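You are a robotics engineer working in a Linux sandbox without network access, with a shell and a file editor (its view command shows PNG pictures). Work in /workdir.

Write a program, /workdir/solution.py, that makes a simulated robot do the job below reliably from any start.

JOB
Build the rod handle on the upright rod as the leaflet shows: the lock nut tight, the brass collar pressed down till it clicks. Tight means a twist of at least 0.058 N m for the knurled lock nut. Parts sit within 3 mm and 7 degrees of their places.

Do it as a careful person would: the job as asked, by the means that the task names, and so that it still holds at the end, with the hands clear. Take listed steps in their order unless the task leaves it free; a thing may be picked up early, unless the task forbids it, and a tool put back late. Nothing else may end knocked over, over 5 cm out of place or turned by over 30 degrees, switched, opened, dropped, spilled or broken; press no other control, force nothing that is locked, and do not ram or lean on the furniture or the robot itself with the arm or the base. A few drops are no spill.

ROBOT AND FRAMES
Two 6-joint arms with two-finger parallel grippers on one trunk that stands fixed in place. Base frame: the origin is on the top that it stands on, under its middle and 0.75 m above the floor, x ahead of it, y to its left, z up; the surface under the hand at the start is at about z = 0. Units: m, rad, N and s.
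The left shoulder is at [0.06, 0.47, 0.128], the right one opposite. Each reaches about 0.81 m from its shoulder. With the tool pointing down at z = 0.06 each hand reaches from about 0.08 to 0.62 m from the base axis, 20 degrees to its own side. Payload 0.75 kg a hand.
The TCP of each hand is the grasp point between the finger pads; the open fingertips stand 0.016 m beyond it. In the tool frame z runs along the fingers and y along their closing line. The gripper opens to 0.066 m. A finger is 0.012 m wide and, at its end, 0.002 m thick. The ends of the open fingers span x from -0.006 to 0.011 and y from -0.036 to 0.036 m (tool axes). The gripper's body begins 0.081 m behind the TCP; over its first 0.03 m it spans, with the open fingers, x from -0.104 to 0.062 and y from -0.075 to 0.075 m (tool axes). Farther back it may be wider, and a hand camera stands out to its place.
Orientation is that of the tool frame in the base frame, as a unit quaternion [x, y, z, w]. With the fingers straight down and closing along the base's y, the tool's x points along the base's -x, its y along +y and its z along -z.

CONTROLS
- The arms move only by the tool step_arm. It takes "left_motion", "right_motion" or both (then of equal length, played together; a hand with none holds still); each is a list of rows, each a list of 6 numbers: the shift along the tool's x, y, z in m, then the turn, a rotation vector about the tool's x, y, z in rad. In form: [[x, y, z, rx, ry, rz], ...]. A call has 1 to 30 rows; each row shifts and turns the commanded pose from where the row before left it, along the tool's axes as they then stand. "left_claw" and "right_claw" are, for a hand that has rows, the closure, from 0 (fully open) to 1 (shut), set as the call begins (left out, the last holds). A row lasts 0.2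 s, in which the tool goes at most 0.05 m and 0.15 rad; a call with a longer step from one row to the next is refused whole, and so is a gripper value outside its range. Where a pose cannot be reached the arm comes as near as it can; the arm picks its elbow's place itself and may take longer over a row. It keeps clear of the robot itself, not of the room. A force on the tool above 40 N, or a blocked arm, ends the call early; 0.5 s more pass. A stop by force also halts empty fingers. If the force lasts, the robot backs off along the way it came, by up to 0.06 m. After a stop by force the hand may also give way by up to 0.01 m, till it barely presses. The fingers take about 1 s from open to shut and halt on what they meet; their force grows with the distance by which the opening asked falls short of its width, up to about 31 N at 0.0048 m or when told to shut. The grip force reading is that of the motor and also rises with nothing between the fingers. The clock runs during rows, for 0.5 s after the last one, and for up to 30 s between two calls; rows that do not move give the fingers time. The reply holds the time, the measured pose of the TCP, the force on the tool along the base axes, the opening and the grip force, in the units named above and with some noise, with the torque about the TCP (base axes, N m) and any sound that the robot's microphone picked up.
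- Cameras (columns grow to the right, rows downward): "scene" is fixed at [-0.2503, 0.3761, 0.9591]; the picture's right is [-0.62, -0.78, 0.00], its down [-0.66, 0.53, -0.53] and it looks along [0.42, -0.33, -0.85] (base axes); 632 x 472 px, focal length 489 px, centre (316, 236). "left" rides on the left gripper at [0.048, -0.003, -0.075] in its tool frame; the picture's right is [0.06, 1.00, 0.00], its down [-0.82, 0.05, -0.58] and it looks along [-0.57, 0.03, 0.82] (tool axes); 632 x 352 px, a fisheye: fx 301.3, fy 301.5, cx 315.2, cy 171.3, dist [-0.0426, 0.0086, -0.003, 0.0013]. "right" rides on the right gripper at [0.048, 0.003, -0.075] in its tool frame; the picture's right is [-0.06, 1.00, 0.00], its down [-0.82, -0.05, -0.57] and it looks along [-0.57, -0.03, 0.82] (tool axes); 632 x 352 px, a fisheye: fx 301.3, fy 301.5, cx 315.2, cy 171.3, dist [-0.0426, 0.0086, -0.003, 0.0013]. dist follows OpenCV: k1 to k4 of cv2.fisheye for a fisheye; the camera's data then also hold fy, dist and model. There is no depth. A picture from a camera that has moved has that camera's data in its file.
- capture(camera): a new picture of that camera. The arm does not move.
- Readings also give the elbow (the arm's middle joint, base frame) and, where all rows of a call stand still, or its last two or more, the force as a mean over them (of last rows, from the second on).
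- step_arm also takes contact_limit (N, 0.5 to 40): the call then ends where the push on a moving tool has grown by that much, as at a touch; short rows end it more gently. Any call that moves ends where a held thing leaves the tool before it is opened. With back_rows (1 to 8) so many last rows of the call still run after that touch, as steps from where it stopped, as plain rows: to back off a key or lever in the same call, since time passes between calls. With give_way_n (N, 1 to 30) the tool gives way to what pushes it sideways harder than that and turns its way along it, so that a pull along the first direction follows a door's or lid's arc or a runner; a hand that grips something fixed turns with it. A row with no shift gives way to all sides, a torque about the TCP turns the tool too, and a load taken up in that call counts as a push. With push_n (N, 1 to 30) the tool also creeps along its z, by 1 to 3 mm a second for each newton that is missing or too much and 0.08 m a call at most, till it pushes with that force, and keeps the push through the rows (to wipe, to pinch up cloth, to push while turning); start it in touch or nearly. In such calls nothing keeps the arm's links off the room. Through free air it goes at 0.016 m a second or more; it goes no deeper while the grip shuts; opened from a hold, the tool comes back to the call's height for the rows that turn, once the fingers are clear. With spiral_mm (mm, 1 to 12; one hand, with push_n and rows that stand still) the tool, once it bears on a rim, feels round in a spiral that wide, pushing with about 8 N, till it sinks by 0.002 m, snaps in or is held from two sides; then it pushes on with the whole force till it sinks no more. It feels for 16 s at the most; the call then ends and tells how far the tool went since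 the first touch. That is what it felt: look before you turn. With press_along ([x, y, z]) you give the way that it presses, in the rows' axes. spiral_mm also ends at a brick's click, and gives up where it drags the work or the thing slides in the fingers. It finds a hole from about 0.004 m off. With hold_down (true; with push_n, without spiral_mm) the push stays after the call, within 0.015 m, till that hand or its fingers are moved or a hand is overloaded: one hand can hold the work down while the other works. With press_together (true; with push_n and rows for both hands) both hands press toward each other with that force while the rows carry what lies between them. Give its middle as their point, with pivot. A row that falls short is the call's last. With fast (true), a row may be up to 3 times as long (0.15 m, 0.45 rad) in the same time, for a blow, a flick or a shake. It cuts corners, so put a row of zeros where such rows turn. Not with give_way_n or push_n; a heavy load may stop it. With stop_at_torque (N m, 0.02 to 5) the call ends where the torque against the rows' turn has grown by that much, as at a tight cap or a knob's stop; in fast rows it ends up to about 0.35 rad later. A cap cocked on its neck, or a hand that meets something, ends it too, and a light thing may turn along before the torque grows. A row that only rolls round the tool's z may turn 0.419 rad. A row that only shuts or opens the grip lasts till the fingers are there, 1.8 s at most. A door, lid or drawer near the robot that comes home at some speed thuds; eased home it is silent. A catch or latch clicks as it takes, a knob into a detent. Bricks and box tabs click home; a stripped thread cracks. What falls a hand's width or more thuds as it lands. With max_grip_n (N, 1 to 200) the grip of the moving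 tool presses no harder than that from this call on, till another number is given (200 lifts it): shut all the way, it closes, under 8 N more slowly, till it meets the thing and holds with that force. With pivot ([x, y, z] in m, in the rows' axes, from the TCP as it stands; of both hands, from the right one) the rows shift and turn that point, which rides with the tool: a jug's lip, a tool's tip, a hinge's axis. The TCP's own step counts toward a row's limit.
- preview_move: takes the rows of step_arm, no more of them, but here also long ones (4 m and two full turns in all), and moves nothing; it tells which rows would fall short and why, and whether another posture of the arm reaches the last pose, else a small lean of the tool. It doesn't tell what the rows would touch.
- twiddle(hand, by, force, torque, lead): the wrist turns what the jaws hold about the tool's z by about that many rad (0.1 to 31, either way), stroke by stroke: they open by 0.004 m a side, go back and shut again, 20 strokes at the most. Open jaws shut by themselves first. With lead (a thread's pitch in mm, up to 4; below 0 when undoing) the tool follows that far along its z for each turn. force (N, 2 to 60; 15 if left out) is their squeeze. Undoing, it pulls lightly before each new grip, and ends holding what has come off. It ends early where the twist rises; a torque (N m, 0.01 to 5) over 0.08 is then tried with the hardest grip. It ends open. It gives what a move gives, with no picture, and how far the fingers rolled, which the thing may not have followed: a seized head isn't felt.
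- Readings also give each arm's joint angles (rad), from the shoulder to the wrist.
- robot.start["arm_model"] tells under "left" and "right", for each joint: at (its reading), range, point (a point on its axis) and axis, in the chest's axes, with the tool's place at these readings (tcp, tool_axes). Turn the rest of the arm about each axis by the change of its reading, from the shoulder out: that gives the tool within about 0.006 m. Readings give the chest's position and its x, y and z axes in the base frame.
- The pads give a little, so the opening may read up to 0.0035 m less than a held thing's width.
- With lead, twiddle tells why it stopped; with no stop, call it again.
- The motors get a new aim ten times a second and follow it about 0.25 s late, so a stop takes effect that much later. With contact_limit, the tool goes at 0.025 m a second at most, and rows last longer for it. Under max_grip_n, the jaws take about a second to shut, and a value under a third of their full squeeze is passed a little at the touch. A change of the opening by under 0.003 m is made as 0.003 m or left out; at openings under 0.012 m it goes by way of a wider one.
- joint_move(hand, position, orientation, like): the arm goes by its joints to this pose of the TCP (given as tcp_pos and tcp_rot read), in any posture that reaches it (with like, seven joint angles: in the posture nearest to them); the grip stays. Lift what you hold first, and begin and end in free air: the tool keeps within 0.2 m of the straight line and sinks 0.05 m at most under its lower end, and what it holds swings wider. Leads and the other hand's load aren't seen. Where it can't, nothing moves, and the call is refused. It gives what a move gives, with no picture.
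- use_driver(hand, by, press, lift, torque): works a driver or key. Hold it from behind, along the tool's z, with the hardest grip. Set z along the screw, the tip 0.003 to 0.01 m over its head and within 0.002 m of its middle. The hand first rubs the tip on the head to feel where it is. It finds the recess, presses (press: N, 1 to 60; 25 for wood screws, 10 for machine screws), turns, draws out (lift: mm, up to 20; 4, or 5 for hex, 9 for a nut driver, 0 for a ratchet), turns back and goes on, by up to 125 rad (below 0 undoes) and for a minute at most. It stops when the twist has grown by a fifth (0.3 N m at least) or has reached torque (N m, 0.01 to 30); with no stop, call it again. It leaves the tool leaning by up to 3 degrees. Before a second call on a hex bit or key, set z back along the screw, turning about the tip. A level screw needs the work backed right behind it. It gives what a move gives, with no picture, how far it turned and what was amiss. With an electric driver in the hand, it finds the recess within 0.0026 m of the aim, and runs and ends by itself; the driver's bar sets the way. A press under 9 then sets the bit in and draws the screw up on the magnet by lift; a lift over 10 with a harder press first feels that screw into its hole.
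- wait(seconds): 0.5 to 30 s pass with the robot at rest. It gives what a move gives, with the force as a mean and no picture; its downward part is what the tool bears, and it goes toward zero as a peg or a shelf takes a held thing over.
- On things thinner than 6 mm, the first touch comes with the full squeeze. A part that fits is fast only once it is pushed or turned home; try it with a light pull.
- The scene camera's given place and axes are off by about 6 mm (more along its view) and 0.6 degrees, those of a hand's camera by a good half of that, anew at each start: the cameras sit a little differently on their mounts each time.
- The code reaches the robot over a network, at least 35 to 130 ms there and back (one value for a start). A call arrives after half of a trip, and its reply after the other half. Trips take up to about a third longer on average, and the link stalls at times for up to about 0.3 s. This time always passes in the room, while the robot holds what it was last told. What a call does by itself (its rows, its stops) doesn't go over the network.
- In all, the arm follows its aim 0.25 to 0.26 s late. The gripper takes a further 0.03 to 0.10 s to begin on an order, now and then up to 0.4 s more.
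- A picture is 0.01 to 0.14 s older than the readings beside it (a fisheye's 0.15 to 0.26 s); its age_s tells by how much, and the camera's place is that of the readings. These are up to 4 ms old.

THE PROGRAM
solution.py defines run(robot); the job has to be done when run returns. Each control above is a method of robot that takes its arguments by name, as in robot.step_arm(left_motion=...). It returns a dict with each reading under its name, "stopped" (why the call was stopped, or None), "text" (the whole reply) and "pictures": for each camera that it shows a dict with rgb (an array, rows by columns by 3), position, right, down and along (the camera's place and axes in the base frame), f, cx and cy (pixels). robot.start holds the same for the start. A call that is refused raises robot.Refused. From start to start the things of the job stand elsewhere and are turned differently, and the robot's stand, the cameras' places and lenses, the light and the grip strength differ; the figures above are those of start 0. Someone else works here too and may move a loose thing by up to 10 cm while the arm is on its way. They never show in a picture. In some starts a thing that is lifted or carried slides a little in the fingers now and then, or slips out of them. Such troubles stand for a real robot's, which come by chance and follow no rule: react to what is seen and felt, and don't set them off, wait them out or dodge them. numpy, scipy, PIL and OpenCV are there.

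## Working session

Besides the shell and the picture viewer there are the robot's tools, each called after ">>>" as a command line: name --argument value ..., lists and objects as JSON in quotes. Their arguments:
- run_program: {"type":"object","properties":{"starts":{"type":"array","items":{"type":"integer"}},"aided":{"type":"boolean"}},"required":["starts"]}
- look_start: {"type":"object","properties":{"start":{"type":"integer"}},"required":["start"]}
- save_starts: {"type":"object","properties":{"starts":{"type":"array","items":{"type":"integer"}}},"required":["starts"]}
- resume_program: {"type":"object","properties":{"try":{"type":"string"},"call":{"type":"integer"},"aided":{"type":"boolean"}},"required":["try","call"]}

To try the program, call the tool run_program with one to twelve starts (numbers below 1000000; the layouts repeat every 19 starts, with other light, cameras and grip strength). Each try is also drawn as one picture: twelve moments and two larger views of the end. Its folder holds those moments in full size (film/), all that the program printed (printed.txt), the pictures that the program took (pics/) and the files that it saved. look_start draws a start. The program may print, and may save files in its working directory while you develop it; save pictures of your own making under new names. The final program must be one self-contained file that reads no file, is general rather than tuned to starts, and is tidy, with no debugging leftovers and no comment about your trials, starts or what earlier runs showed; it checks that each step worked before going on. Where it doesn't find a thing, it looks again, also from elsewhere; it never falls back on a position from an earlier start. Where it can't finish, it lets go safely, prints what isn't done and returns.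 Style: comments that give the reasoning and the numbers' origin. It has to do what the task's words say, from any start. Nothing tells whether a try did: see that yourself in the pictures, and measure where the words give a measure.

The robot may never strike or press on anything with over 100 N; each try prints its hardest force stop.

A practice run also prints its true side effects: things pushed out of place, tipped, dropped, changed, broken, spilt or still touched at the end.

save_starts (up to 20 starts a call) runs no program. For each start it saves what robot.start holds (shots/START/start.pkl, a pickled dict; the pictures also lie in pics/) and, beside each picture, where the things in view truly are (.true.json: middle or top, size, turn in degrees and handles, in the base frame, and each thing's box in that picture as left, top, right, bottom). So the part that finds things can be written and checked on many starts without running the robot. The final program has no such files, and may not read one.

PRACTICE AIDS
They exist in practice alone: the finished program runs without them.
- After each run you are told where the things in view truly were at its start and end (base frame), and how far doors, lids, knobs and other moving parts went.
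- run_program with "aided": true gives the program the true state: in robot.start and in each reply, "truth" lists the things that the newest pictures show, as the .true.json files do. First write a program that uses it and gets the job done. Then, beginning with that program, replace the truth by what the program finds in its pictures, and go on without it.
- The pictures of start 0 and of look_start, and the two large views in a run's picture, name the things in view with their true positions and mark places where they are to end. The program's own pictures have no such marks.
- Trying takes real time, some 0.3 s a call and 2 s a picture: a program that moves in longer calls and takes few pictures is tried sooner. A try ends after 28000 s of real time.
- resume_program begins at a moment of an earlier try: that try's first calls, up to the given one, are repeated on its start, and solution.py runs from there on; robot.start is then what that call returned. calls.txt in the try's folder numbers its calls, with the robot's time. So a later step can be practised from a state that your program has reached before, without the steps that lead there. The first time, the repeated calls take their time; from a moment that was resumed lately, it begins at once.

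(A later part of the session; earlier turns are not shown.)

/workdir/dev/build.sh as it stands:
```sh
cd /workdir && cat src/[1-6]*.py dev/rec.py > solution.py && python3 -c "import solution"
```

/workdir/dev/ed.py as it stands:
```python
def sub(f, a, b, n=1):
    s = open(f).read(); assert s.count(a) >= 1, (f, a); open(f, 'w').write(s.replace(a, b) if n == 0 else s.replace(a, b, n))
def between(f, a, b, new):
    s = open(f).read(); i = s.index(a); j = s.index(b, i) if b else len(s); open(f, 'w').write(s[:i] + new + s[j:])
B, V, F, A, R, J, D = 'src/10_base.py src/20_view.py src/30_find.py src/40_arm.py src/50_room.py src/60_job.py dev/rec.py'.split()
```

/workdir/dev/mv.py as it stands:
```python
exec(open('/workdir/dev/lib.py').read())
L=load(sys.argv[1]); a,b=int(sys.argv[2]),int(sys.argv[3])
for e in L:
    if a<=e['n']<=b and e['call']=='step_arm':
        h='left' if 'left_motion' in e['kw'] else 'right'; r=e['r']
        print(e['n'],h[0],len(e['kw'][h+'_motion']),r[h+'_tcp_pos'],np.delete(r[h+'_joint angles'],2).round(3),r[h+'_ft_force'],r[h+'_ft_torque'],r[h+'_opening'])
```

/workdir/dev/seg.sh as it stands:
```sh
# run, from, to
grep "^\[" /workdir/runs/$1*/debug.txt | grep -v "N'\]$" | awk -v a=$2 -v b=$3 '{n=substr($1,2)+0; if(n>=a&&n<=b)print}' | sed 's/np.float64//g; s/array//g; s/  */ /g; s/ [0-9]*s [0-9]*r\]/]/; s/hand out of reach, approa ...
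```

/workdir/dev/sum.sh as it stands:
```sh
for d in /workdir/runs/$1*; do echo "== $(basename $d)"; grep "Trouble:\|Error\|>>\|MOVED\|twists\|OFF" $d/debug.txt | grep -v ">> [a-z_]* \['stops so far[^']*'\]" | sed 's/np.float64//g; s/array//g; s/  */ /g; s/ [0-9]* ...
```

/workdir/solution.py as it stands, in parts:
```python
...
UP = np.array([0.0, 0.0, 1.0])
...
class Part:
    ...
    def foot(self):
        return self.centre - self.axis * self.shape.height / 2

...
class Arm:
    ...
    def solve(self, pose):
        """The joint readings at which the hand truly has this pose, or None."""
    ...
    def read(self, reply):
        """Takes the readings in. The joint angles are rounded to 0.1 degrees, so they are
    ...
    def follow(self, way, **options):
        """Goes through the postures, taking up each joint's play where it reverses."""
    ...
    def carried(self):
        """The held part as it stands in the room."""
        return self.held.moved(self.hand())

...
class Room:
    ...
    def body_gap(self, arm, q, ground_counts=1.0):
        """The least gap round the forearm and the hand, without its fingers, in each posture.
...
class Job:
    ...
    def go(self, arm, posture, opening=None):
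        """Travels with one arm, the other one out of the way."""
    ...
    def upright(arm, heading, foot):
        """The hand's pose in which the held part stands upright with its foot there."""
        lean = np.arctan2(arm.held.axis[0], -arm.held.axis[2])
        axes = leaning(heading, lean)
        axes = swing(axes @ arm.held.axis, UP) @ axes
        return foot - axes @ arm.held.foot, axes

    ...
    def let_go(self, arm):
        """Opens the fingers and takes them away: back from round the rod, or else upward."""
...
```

```bash
cd /workdir && python3 - <<'EOF'
exec(open('dev/ed.py').read())
between(J, """        elif kind != 'collar':
            way = """, "    def let_go(", """        elif kind != 'collar':
            self.lead_down(arm, heading, foot + 0.004)

    def lead_down(self, arm, heading, height):
        \"\"\"Leads the threaded part down to the height, or as far as the hand is free to go. The
        arm drifts on the way, so rubber may bind on the rod. A stop at that touch takes the
        strain off, and a part that binds again slides on once it is let go.\"\"\"
        def free(q):
            return q is not None and self.room.body_gap(arm, q[None])[0] > 0.003

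        for _ in range(2):
            way = [arm.solve(self.upright(arm, heading, UP * z))
                   for z in np.arange(height, arm.carried().foot[2], 0.008)[::-1]]
            with suppress(Trouble):
                arm.follow(list(takewhile(free, way)), contact_limit=10)
                return

""")
EOF
sh dev/build.sh; echo "only(0,1,2,3)" >> solution.py; sh dev/sum.sh 030 30
```

```text
== 030_start57
[116] settle OFF 0.0 [-0.6 0.1 2.6]
<run_path>.Trouble: the pale cork ring is no longer where it was
[344] MOVED rod stand [ 0.183 -0.001 0.125] -90.0 0
[350] MOVED rod stand [0.183 0. 0.125] -90.0 0
[533] settle OFF 1.2 [-0.1 0.4 -3.1]
[595] >> step_arm ['stopped in row 8 (right hand): the torque grew by the amount asked; the commanded pose is now the measured one']
[599] twists [0.15, 0.24, 0.17, 0.14]
[671] settle OFF 3.8 [-0.4 -0.4 -3. ]
[820] settle OFF 4.8 [ 1.8 -2. 2. ]
[871] >> step_arm ['heard: snap']
 rubber 0.6 0.79  pale 0.3 0.77  pale 0.0 0.63  dark -0.2 0.58  pale -0.1 0.76  dark -0.9 0.74  seat -0.7 0.51  hood -0.9 0.5  nut 3.3 0.65  nut -1.5 0.54  dark -1.3 0.81  pale 0.1 0.77  cone 0.2 0.58  collar 1.1 0.6  collar 2.0 0.51 
== 030_start58
[515] >> step_arm ['stopped in row 14 (right hand): the torque grew by the amount asked; the commanded pose is now the measured one']
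[519] twists [0.1, 0.23, 0.22, 0.26]
[531] MOVED rod stand [0.183 0.001 0.125] -90.0 0
[548] settle OFF 3.5 [ 1. 1.1 -2.7]
[869] >> step_arm ['heard: snap']
 rubber 0.6 0.77  pale -0.0 0.76  pale 0.4 0.64  dark -0.8 0.55  pale 0.6 0.76  dark -1.2 0.72  seat -1.0 0.57  hood -1.4 0.6  nut 3.8 0.67  nut 0.3 0.64  dark -0.8 0.74  pale -0.2 0.77  cone 0.3 0.59  collar 1.1 0.63  collar 1.8 0.66 
== 030_start70
[96] >> step_arm ['stops so far: 1, the hardest at 41 N', 'stopped in row 24 (left hand): the force on the tool passed its limit at 41 N (the readings
<run_path>.Trouble: stopped in row 24 (left hand): the force on the tool passed its limit at 41 N (the readings are from after the stop); the commande

== 030_start71
[69] settle OFF 0.0 [ 1.3 -0.1 -2.2]
[444] settle OFF 1.8 [ 0.3 -0.9 -2.6]
[532] settle OFF 3.7 [-0.8 -2. -2.4]
[553] >> step_arm ['stopped in row 12 (right hand): the torque grew by the amount asked; the commanded pose is now the measured one']
[557] twists [0.04, 0.06, 0.08, 0.08]
[575] >> step_arm ['stopped in row 14 (right hand): the torque grew by the amount asked; the commanded pose is now the measured one']
[579] twists [0.17, 0.18, 0.15, 0.09]
[591] MOVED rod stand [ 0.183 -0.051 0.125] -90.0 0
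[591] MOVED rod work board [ 0.183 -0.051 0.008] -90.0 0
[676] MOVED rod work board [ 0.183 -0.05 0.008] -90.0 0
[760] MOVED rod work board [ 0.183 -0.051 0.008] -90.0 0
[776] MOVED rod work board [ 0.183 -0.05 0.008] -90.0 0
[800] >> step_arm ['heard: snap']
 rubber 0.8 0.75  pale -0.0 0.74  pale 1.0 0.63  dark -0.6 0.59  pale -0.4 0.72  dark -0.8 0.7  seat -1.4 0.56  hood -1.4 0.57  nut 3.8 0.62  nut -0.4 0.6  dark -1.1 0.71  pale -0.1 0.76  cone 0.1 0.51  collar 1.5 0.59  collar 0.7 0.59 
== 030_start72
[200] settle OFF 0.0 [0.5 1.4 2.8]
[378] MOVED rod stand [ 0.183 -0.001 0.125] -90.0 0
[562] >> step_arm ['stopped in row 3 (right hand): the torque grew by the amount asked; the commanded pose is now the measured one']
[566] twists [0.15, 0.14, 0.12, 0.09]
[578] MOVED rod stand [0.183 0. 0.125] -90.0 0
[772] settle OFF 0.0 [ 0.3 1.4 -2.8]
[818] >> step_arm ['heard: snap']
 rubber 0.9 0.77  pale -0.2 0.77  pale -0.0 0.67  dark -0.6 0.62  pale -0.5 0.75  dark -1.1 0.69  seat -1.2 0.57  hood -0.6 0.51  nut 2.9 0.66  nut -0.4 0.59  dark -1.0 0.78  pale -0.3 0.77  cone 0.6 0.59  collar 1.5 0.61  collar 1.6 0.67 
== 030_start73
[70] settle OFF 1.7 [ 1.5 -0.8 -2. ]
[236] settle OFF 3.9 [ 1.2 -0.4 3.4]
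[327] settle OFF 4.3 [-2.3 -0.1 -3.5]
[382] MOVED rod stand [ 0.183 -0.101 0.125] -90.0 0
[388] MOVED rod stand [ 0.183 -0.1 0.125] -90.0 0
[504] settle OFF 4.2 [ 0.5 -3.2 -10.9]
[566] >> step_arm ['stopped in row 4 (right hand): the torque grew by the amount asked; the commanded pose is now the measured one']
[570] twists [0.16, 0.23, 0.19, 0.19]
[582] MOVED rod stand [ 0.184 -0.102 0.125] -90.0 0
[582] MOVED rod work board [ 0.184 -0.101 0.008] -90.0 0
[774] >> step_arm ['heard: snap']
 rubber 0.0 0.74  pale -0.1 0.74  pale 0.5 0.62  dark -1.2 0.54  pale -0.4 0.75  dark -1.5 0.73  seat -1.7 0.55  hood -1.6 0.57  nut 3.7 0.7  nut -0.5 0.62  dark -1.3 0.74  pale -0.1 0.76  cone 0.6 0.6  collar 0.6 0.71  collar 1.3 0.69 
== 030_start74
[96] >> step_arm ['stops so far: 1, the hardest at 40 N', 'stopped in row 24 (left hand): the force on the tool passed its limit at 40 N (the readings
<run_path>.Trouble: stopped in row 24 (left hand): the force on the tool passed its limit at 40 N (the readings are from after the stop); the commande

== 030_start75
[134] settle OFF 3.6 [-1.8 -0.4 -1.8]
[157] settle OFF 0.0 [ 0. -1.1 2.8]
[336] settle OFF 4.2 [-0.3 2.3 3.3]
[370] settle OFF 1.3 [ 0.9 0.8 -2.3]
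[539] >> step_arm ['stopped in row 5 (right hand): the torque grew by the amount asked; the commanded pose is now the measured one']
[543] twists [0.11, 0.16, 0.19, 0.15]
[608] settle OFF 0.8 [-1.1 -1.1 -2.4]
[731] >> step_arm ['heard: snap']
 rubber 0.7 0.75  pale -0.5 0.77  pale 0.2 0.65  dark -0.6 0.6  pale -0.8 0.74  dark -1.7 0.72  seat -0.8 0.51  hood -1.0 0.54  nut 3.3 0.67  nut -0.4 0.63  dark -0.6 0.75  pale -0.8 0.76  cone 0.8 0.6  collar 1.3 0.73  collar 1.3 0.69 
```

>>> run_program --starts '[70,74,52,72,61,67]' --aided true

```text
start 70: the program ran to its end; ended at 219 s after 149 calls; force stops 0; side effects: none; picture: runs/031_start70/film.png
truly, at the start (base frame, m): rubber butt ring middle [0.124, 0.181, 0.016], turned 150.0 degrees; pale cork ring middle [0.023, 0.081, 0.006], turned -106.0 degrees; pale cork ring middle [0.281, -0.061, 0.016], turned -34.0 degrees; dark cork ring middle [0.163, 0.095, 0.016], turned -90.0 degrees; pale cork ring middle [0.214, 0.061, 0.016], turned -100.0 degrees; dark cork ring middle [0.109, 0.095, 0.016], turned 164.0 degrees; reel seat middle [0.253, -0.208, 0.043], turned -99.0 degrees; sliding hood middle [0.185, -0.223, 0.017], turned -63.0 degrees; dark cork ring middle [0.3, 0.167, 0.016], turned 106.0 degrees; pale cork ring middle [0.029, 0.19, 0.006], turned -65.0 degrees; cork nose cone middle [0.316, -0.12, 0.015], turned 95.0 degrees; knurled lock nut middle [0.126, 0.035, 0.016], turned -145.0 degrees; brass collar middle [0.144, -0.28, 0.015], turned -84.0 degrees; rod stand middle [0.183, -0.1, 0.125], turned -90.0 degrees; leaflet middle [0.457, -0.338, 0.133], turned -93.0 degrees; rod work board middle [0.183, -0.1, 0.008], turned -90.0 degrees
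truly, at the end (base frame, m): rubber butt ring middle [0.183, -0.1, 0.042], turned -116.0 degrees; pale cork ring middle [0.023, 0.081, 0.006], turned -106.0 degrees; pale cork ring middle [0.281, -0.061, 0.016], turned -33.0 degrees; dark cork ring middle [0.163, 0.095, 0.016], turned -90.0 degrees; pale cork ring middle [0.183, -0.1, 0.054], turned -68.0 degrees; dark cork ring middle [0.109, 0.095, 0.016], turned 164.0 degrees; reel seat middle [0.253, -0.208, 0.043], turned -99.0 degrees; sliding hood middle [0.185, -0.223, 0.017], turned -63.0 degrees; dark cork ring middle [0.3, 0.167, 0.016], turned 106.0 degrees; pale cork ring middle [0.029, 0.19, 0.006], turned -65.0 degrees; cork nose cone middle [0.316, -0.12, 0.015], turned 95.0 degrees; knurled lock nut middle [0.126, 0.035, 0.016], turned -145.0 degrees; brass collar middle [0.144, -0.28, 0.015], turned -84.0 degrees; leaflet middle [0.457, -0.338, 0.133], turned -93.0 degrees
The handle is built.

start 74: the program ran to its end; ended at 206 s after 152 calls; force stops 0; side effects: none; picture: runs/031_start74/film.png
truly, at the start (base frame, m): rubber butt ring middle [0.135, 0.107, 0.016], turned 116.0 degrees; pale cork ring middle [0.088, 0.228, 0.006], turned -139.0 degrees; pale cork ring middle [0.275, 0.023, 0.016], turned 116.0 degrees; dark cork ring middle [0.189, 0.086, 0.016], turned -45.0 degrees; pale cork ring middle [0.313, -0.143, 0.012], turned -109.0 degrees; dark cork ring middle [0.065, 0.109, 0.016], turned -142.0 degrees; reel seat middle [0.258, -0.233, 0.043], turned -7.0 degrees; sliding hood middle [0.08, -0.291, 0.017], turned -67.0 degrees; dark cork ring middle [0.272, 0.229, 0.006], turned -37.0 degrees; pale cork ring middle [0.163, 0.16, 0.016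], turned -90.0 degrees; cork nose cone middle [0.328, -0.021, 0.01], turned -153.0 degrees; knurled lock nut middle [0.191, -0.287, 0.016], turned 103.0 degrees; brass collar middle [0.018, -0.175, 0.005], turned -174.0 degrees; leaflet middle [0.507, -0.374, 0.133], turned -97.0 degrees; rod stand middle [0.183, -0.1, 0.125], turned -90.0 degrees; rod work board middle [0.183, -0.1, 0.008], turned -90.0 degrees
truly, at the end (base frame, m): rubber butt ring middle [0.183, -0.1, 0.042], turned -170.0 degrees; pale cork ring middle [0.088, 0.228, 0.006], turned -139.0 degrees; pale cork ring middle [0.183, -0.1, 0.054], turned 141.0 degrees; dark cork ring middle [0.189, 0.086, 0.016], turned -45.0 degrees; pale cork ring middle [0.313, -0.143, 0.012], turned -110.0 degrees; dark cork ring middle [0.065, 0.109, 0.016], turned -142.0 degrees; reel seat middle [0.258, -0.233, 0.043], turned -7.0 degrees; sliding hood middle [0.08, -0.291, 0.017], turned -67.0 degrees; dark cork ring middle [0.272, 0.229, 0.006], turned -37.0 degrees; pale cork ring middle [0.163, 0.16, 0.016], turned -90.0 degrees; cork nose cone middle [0.328, -0.021, 0.01], turned -153.0 degrees; knurled lock nut middle [0.191, -0.287, 0.016], turned 103.0 degrees; brass collar middle [0.018, -0.175, 0.005], turned -174.0 degrees; leaflet middle [0.507, -0.374, 0.133], turned -97.0 degrees
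The handle is built.

start 52: the program ran to its end; ended at 209 s after 146 calls; force stops 0; side effects: none; picture: runs/031_start52/film.png
truly, at the start (base frame, m): rubber butt ring middle [0.046, 0.275, 0.006], turned 14.0 degrees; pale cork ring middle [0.043, 0.164, 0.006], turned -119.0 degrees; pale cork ring middle [0.316, 0.04, 0.012], turned -112.0 degrees; dark cork ring middle [0.163, 0.145, 0.016], turned -90.0 degrees; pale cork ring middle [0.264, 0.132, 0.016], turned 108.0 degrees; dark cork ring middle [0.095, 0.183, 0.016], turned 79.0 degrees; reel seat middle [0.27, -0.26, 0.043], turned -83.0 degrees; sliding hood middle [0.205, -0.247, 0.017], turned 33.0 degrees; dark cork ring middle [0.25, -0.164, 0.016], turned -88.0 degrees; pale cork ring middle [0.079, 0.102, 0.016], turned 98.0 degrees; cork nose cone middle [0.32, -0.272, 0.015], turned 169.0 degrees; knurled lock nut middle [0.026, -0.251, 0.006], turned 72.0 degrees; brass collar middle [0.08, -0.309, 0.015], turned -101.0 degrees; leaflet middle [0.469, -0.285, 0.133], turned -95.0 degrees; rod stand middle [0.183, -0.05, 0.125], turned -90.0 degrees; rod work board middle [0.183, -0.05, 0.008], turned -90.0 degrees
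truly, at the end (base frame, m): rubber butt ring middle [0.183, -0.05, 0.042], turned -159.0 degrees; pale cork ring middle [0.043, 0.164, 0.006], turned -119.0 degrees; pale cork ring middle [0.316, 0.04, 0.012], turned -113.0 degrees; dark cork ring middle [0.163, 0.145, 0.016], turned -90.0 degrees; pale cork ring middle [0.183, -0.05, 0.054], turned 156.0 degrees; dark cork ring middle [0.095, 0.183, 0.016], turned 79.0 degrees; reel seat middle [0.27, -0.26, 0.043], turned -83.0 degrees; sliding hood middle [0.205, -0.247, 0.017], turned 34.0 degrees; dark cork ring middle [0.25, -0.164, 0.016], turned -88.0 degrees; pale cork ring middle [0.079, 0.102, 0.016], turned 98.0 degrees; cork nose cone middle [0.32, -0.272, 0.015], turned 169.0 degrees; knurled lock nut middle [0.026, -0.251, 0.006], turned 72.0 degrees; brass collar middle [0.08, -0.309, 0.015], turned -101.0 degrees; leaflet middle [0.469, -0.285, 0.133], turned -95.0 degrees; paint box middle [0.449, -0.74, 0.008], turned -175.0 degrees
The handle is built.

start 72: the program ran to its end; ended at 215 s after 150 calls; force stops 0; side effects: none; picture: runs/031_start72/film.png
truly, at the start (base frame, m): rubber butt ring middle [0.104, 0.21, 0.016], turned -120.0 degrees; pale cork ring middle [0.041, 0.195, 0.006], turned -20.0 degrees; pale cork ring middle [0.335, 0.061, 0.006], turned 113.0 degrees; dark cork ring middle [0.185, 0.278, 0.016], turned 148.0 degrees; pale cork ring middle [0.288, 0.288, 0.016], turned -128.0 degrees; dark cork ring middle [0.026, 0.284, 0.006], turned -19.0 degrees; reel seat middle [0.208, -0.256, 0.043], turned -162.0 degrees; sliding hood middle [0.156, -0.262, 0.017], turned -150.0 degrees; dark cork ring middle [0.283, 0.146, 0.016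], turned -119.0 degrees; pale cork ring middle [0.028, 0.134, 0.006], turned -41.0 degrees; cork nose cone middle [0.281, -0.188, 0.02], turned 9.0 degrees; knurled lock nut middle [0.055, -0.226, 0.012], turned 180.0 degrees; brass collar middle [0.208, -0.161, 0.015], turned -128.0 degrees; rod stand middle [0.183, 0.0, 0.125], turned -90.0 degrees; rod work board middle [0.183, 0.0, 0.008], turned -90.0 degrees; leaflet middle [0.472, -0.233, 0.133], turned -82.0 degrees
truly, at the end (base frame, m): rubber butt ring middle [0.183, 0.0, 0.042], turned -27.0 degrees; pale cork ring middle [0.041, 0.195, 0.006], turned -20.0 degrees; pale cork ring middle [0.183, 0.0, 0.054], turned 135.0 degrees; dark cork ring middle [0.185, 0.278, 0.016], turned 148.0 degrees; pale cork ring middle [0.288, 0.288, 0.016], turned -128.0 degrees; dark cork ring middle [0.026, 0.284, 0.006], turned -19.0 degrees; reel seat middle [0.208, -0.256, 0.043], turned -162.0 degrees; sliding hood middle [0.156, -0.262, 0.017], turned -150.0 degrees; dark cork ring middle [0.283, 0.146, 0.016], turned -119.0 degrees; pale cork ring middle [0.028, 0.134, 0.006], turned -41.0 degrees; cork nose cone middle [0.281, -0.188, 0.02], turned 9.0 degrees; knurled lock nut middle [0.055, -0.226, 0.012], turned 180.0 degrees; brass collar middle [0.208, -0.161, 0.015], turned -128.0 degrees; leaflet middle [0.472, -0.233, 0.133], turned -82.0 degrees; paint box middle [0.449, -0.69, 0.008], turned -175.0 degrees
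The handle is built.

start 61: the program ran to its end; ended at 223 s after 161 calls; force stops 0; side effects: none; picture: runs/031_start61/film.png
truly, at the start (base frame, m): rubber butt ring middle [0.098, 0.135, 0.016], turned -134.0 degrees; pale cork ring middle [0.076, 0.033, 0.016], turned -172.0 degrees; pale cork ring middle [0.223, 0.139, 0.016], turned 20.0 degrees; dark cork ring middle [0.163, 0.095, 0.016], turned -90.0 degrees; pale cork ring middle [0.308, 0.165, 0.014], turned -119.0 degrees; dark cork ring middle [0.019, 0.133, 0.006], turned 2.0 degrees; reel seat middle [0.289, -0.178, 0.043], turned 136.0 degrees; sliding hood middle [0.179, -0.367, 0.017], turned -34.0 degrees; dark cork ring middle [0.258, 0.063, 0.016], turned 6.0 degrees; pale cork ring middle [0.205, 0.029, 0.016], turned -171.0 degrees; cork nose cone middle [0.234, -0.206, 0.02], turned 8.0 degrees; knurled lock nut middle [0.14, -0.245, 0.016], turned -115.0 degrees; brass collar middle [0.148, 0.014, 0.015], turned 71.0 degrees; rod stand middle [0.183, -0.1, 0.125], turned -90.0 degrees; rod work board middle [0.183, -0.1, 0.008], turned -90.0 degrees; leaflet middle [0.43, -0.349, 0.133], turned -89.0 degrees
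truly, at the end (base frame, m): rubber butt ring middle [0.183, -0.1, 0.042], turned -81.0 degrees; pale cork ring middle [0.076, 0.033, 0.016], turned -172.0 degrees; pale cork ring middle [0.223, 0.139, 0.016], turned 20.0 degrees; dark cork ring middle [0.163, 0.095, 0.016], turned -90.0 degrees; pale cork ring middle [0.308, 0.165, 0.014], turned -119.0 degrees; dark cork ring middle [0.019, 0.133, 0.006], turned 2.0 degrees; reel seat middle [0.289, -0.178, 0.043], turned 136.0 degrees; sliding hood middle [0.179, -0.367, 0.017], turned -34.0 degrees; dark cork ring middle [0.258, 0.063, 0.016], turned 6.0 degrees; pale cork ring middle [0.183, -0.1, 0.054], turned -138.0 degrees; cork nose cone middle [0.234, -0.206, 0.02], turned 8.0 degrees; knurled lock nut middle [0.14, -0.245, 0.016], turned -115.0 degrees; brass collar middle [0.148, 0.014, 0.015], turned 71.0 degrees; leaflet middle [0.43, -0.349, 0.133], turned -89.0 degrees
The handle is built.

start 67: the program ran to its end; ended at 244 s after 195 calls; force stops 0; side effects: none; picture: runs/031_start67/film.png
truly, at the start (base frame, m): rubber butt ring middle [0.114, 0.018, 0.016], turned 159.0 degrees; pale cork ring middle [0.145, 0.085, 0.016], turned 129.0 degrees; pale cork ring middle [0.289, 0.219, 0.006], turned -57.0 degrees; dark cork ring middle [0.08, 0.11, 0.016], turned -11.0 degrees; pale cork ring middle [0.316, 0.166, 0.012], turned 65.0 degrees; dark cork ring middle [0.168, 0.137, 0.016], turned 103.0 degrees; reel seat middle [0.366, -0.28, 0.012], turned 86.0 degrees; sliding hood middle [0.178, -0.258, 0.017], turned 48.0 degrees; dark cork ring middle [0.293, 0.111, 0.016], turned 37.0 degrees; pale cork ring middle [0.021, 0.125, 0.006], turned 165.0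 degrees; cork nose cone middle [0.228, -0.305, 0.02], turned -90.0 degrees; knurled lock nut middle [0.018, -0.163, 0.006], turned 94.0 degrees; brass collar middle [0.088, -0.22, 0.015], turned -109.0 degrees; rod stand middle [0.183, -0.1, 0.125], turned -90.0 degrees; rod work board middle [0.183, -0.1, 0.008], turned -90.0 degrees; leaflet middle [0.519, -0.356, 0.133], turned -101.0 degrees
truly, at the end (base frame, m): rubber butt ring middle [0.183, -0.1, 0.042], turned -143.0 degrees; pale cork ring middle [0.145, 0.085, 0.016], turned 129.0 degrees; pale cork ring middle [0.183, -0.1, 0.054], turned -2.0 degrees; dark cork ring middle [0.08, 0.11, 0.016], turned -11.0 degrees; pale cork ring middle [0.316, 0.166, 0.012], turned 65.0 degrees; dark cork ring middle [0.168, 0.137, 0.016], turned 103.0 degrees; reel seat middle [0.366, -0.28, 0.012], turned 86.0 degrees; sliding hood middle [0.178, -0.258, 0.017], turned 48.0 degrees; dark cork ring middle [0.293, 0.111, 0.016], turned 37.0 degrees; pale cork ring middle [0.021, 0.125, 0.006], turned 165.0 degrees; cork nose cone middle [0.228, -0.305, 0.02], turned -90.0 degrees; knurled lock nut middle [0.018, -0.163, 0.006], turned 94.0 degrees; brass collar middle [0.088, -0.22, 0.015], turned -109.0 degrees; leaflet middle [0.519, -0.356, 0.133], turned -101.0 degrees
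The handle is built.
```

```bash
cd /workdir; for d in runs/031*; do echo == $d; grep -B8 "on rod" $d/debug.txt | grep "foot\|>>" | awk '!/foot/ || $(NF-3)+0<215' | cut -c1-230; done; python3 dev/g5.py 031 2>/dev/null | grep -v free; sh dev/seg.sh 030_start73 495 512; python3 dev/mv.py 030_start73 490 512
```

```text
== runs/031_start52
[92 134s 212r]       foot [ -0.2  -0.  236. ] [7.0, -13.8, 7.5]
[97 145s 246r]       foot [-1.6  0.3 38.8] [1.3, -4.7, 6.6]
[133 185s 311r]       foot [ -0.3   0.1 237. ] [7.4, -13.6, 4.8]
[139 197s 340r]       foot [-0.4 -0.1 53.8] [-0.2, -1.3, 4.9]
== runs/031_start61
[110 149s 269r]    >> step_arm ["stopped in row 2 (left hand): the force on the tool changed by as much as was asked; the commanded pose now lies on the row's line, as far along as the tool got"]
[111 154s 282r]    >> step_arm ["stopped in row 13 (left hand): the force on the tool changed by as much as was asked; the commanded pose now lies on the row's line, as far along as the tool got"]
[152 208s 384r]    >> step_arm ["stopped in row 12 (left hand): the force on the tool changed by as much as was asked; the commanded pose now lies on the row's line, as far along as the tool got"]
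[153 209s 389r]    >> step_arm ["stopped in row 2 (left hand): the force on the tool changed by as much as was asked; the commanded pose now lies on the row's line, as far along as the tool got"]
== runs/031_start67
[144 175s 307r]       foot [ 0.1 -0.3 43.7] [1.3, -2.4, 5.4]
[187 230s 405r]       foot [ 0.4 -0.7 52.9] [3.3, 3.3, 6.9]
== runs/031_start70
[90 129s 197r]       foot [  0.6  -0.5 237. ] [4.7, -12.1, 2.4]
[96 142s 237r]       foot [-0.1  0.2 39.8] [0.5, -2.2, 4.5]
[140 204s 336r]    >> step_arm ["stopped in row 3 (left hand): the force on the tool changed by as much as was asked; the commanded pose now lies on the row's line, as far along as the tool got"]
[141 205s 341r]    >> step_arm ["stopped in row 2 (left hand): the force on the tool changed by as much as was asked; the commanded pose now lies on the row's line, as far along as the tool got"]
== runs/031_start72
[96 137s 242r]    >> step_arm ["stopped in row 11 (left hand): the force on the tool changed by as much as was asked; the commanded pose now lies on the row's line, as far along as the tool got"]
[97 139s 248r]    >> step_arm ["stopped in row 3 (left hand): the force on the tool changed by as much as was asked; the commanded pose now lies on the row's line, as far along as the tool got"]
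[143 202s 355r]       foot [ 0.9  1.8 54.2] [2.6, -6.6, 5.7]
== runs/031_start74
[97 137s 230r]       foot [ 0.1  0.4 40.9] [0.3, -1.4, 5.3]
[139 182s 307r]       foot [ -0.6   0.2 236. ] [-1.2, 3.3, 3.0]
[145 194s 341r]       foot [-0.2  0.6 54.2] [-0.3, -3.1, 5.9]
== 031_start52
   97 l rubber 24 [   2.3   -1.5 -187.6] [1.3, -4.7, 6.6] [ 0.15 -3.65 -3.7   0.82 -0.11 -0.03] 
   139 l pale   22 [   2.4   -1.7 -171.6] [-0.2, -1.3, 4.9] [ 0.52 -2.5  -1.94  0.54  0.32 -0.  ] 
== 031_start61
   110 l rubber 24 [ 0.2  0.3 -3.1] [5.4, -12.3, 6.4] [-1.27 -1.79 -4.2   0.52 -2.4  -0.02] STOP
   152 l pale   22 [  0.2   0.7 -75.5] [-4.4, 7.9, -6.8] [ 1.16  3.26  4.35 -0.66  1.54  0.07] STOP
== 031_start67
   144 l rubber 23 [  -6.1   -3.7 -174.6] [1.3, -2.4, 5.4] [-0.14 -2.98 -2.45  0.54 -0.16 -0.04] 
   187 l pale   22 [  -4.8   -3.5 -165.5] [3.3, 3.3, 6.9] [-2.02 -3.49 -1.67  0.11  0.02 -0.01] 
== 031_start70
   96 l rubber 23 [   4.6    0.4 -188.1] [0.5, -2.2, 4.5] [ 0.09 -2.71 -2.29  0.6  -0.13  0.08] 
   140 l pale   22 [ 0.  -0.1 -6.2] [-4.7, 8.1, -7.1] [ 1.49  2.69  4.02 -0.45  1.89  0.02] STOP
== 031_start72
   96 l rubber 23 [ -0.1   0.8 -81.1] [-3.8, 3.8, -8.1] [ 1.01  3.38  4.04 -0.77  0.91  0.04] STOP
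   143 l pale   22 [  -0.4    1.1 -165.2] [2.6, -6.6, 5.7] [-0.14 -3.04 -4.14  0.95 -0.45 -0.06] 
== 031_start74
   97 l rubber 23 [   4.2    1.9 -182.7] [0.3, -1.4, 5.3] [ 0.32 -2.88 -2.12  0.42  0.13 -0.05] 
   145 l pale   22 [   4.2    2.5 -172.2] [-0.3, -3.1, 5.9] [ 0.87 -3.3  -2.77  0.59  0.04 -0.06] 
[499] look left matches 157 corr [-0.5 -0.1 -0.9] [-0.06 0. 0.1 ]
[502] look left matches 106 corr [-0.3 -0.2 -0.8] [-0.06 -0.03 0.09]
[504] settle OFF 4.2 [ 0.5 -3.2 -10.9]
[509] look right matches 196 corr [-1.3 0.9 -0.5] [0.05 0.04 0.11]
[512] settle 0.6 [ 0.4 -0.2 0. ]
492 r 25 [0.1967, -0.1505, 0.2085] [ 1.129  0.     1.639  0.065  1.562 -0.724] [-4.9, -12.4, -7.5] [0.32, -0.06, -0.04] 0.05
495 r 6 [0.1836, -0.1091, 0.2083] [ 1.215  0.113  1.497  0.049  1.588 -0.654] [-4.4, -15.0, -7.7] [0.4, -0.06, -0.01] 0.05
496 r 3 [0.1829, -0.1093, 0.1884] [ 1.215  0.113  1.562  0.052  1.517 -0.644] [3.2, 11.3, 6.1] [-0.4, 0.04, 0.04] 0.05
497 l 19 [0.2117, -0.047, 0.1377] [0.99  0.426 1.899 1.92  0.991 0.796] [2.4, -1.1, 4.8] [-0.2, 0.03, -0.35] 0.05
500 l 7 [0.1938, -0.0955, 0.1253] [1.087 0.532 1.761 1.991 0.913 0.824] [-5.7, 13.5, 2.2] [-0.18, 0.03, -0.35] 0.05
503 l 1 [0.1932, -0.0959, 0.1258] [1.089 0.532 1.759 1.993 0.915 0.824] [-4.2, 6.8, 2.6] [0.31, -0.21, 0.18] 0.05
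504 l 1 [0.193, -0.0963, 0.1263] [1.089 0.534 1.758 1.991 0.918 0.82 ] [-8.8, 11.3, 3.7] [0.08, 0.01, 0.16] 0.05
505 l 5 [0.1915, -0.0971, 0.1267] [1.091 0.536 1.756 1.993 0.918 0.82 ] [-4.3, 6.7, 3.6] [-0.06, -0.03, 0.06] 0.0238
506 l 1 [0.1916, -0.0972, 0.1266] [1.091 0.543 1.756 2.009 0.935 0.806] [-4.9, 13.0, 13.1] [0.41, -0.25, 0.14] 0.0238
507 r 1 [0.1832, -0.1107, 0.1864] [ 1.213  0.112  1.573  0.054  1.513 -0.602] [2.0, 4.6, 1.8] [-0.3, 0.23, 0.1] 0.05
510 r 1 [0.1841, -0.1088, 0.1866] [ 1.211  0.112  1.573  0.054  1.503 -0.6  ] [0.1, 5.7, 2.7] [-0.4, 0.08, 0.05] 0.05
511 r 1 [0.1851, -0.109, 0.1866] [ 1.206  0.112  1.573  0.059  1.503 -0.606] [0.8, 4.6, 0.6] [0.08, -0.15, -0.04] 0.05
512 r 1 [0.1847, -0.1099, 0.1865] [ 1.206  0.112  1.573  0.059  1.506 -0.606] [0.1, 1.1, -2.1] [0.38, -0.15, -0.01] 0.05
```

```bash
cd /workdir && python3 - <<'EOF'
exec(open('dev/ed.py').read())
between(J, """        elif kind != 'collar':
            self.lead_down""", "    def let_go(", """        elif kind != 'collar':
            # The arm drifts on a long way and rubber then binds, so it slides the last 7 cm alone.
            height = foot + (0.07 if kind == 'rubber' else 0.004)
            way = [arm.solve(self.upright(arm, heading, UP * z))
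                   for z in np.arange(height, arm.carried().foot[2], 0.008)[::-1]]
            arm.follow(list(takewhile(
                lambda q: q is not None and self.room.body_gap(arm, q[None])[0] > 0.003, way)))

""")
EOF
sh dev/build.sh
```

```text
(no output)
```

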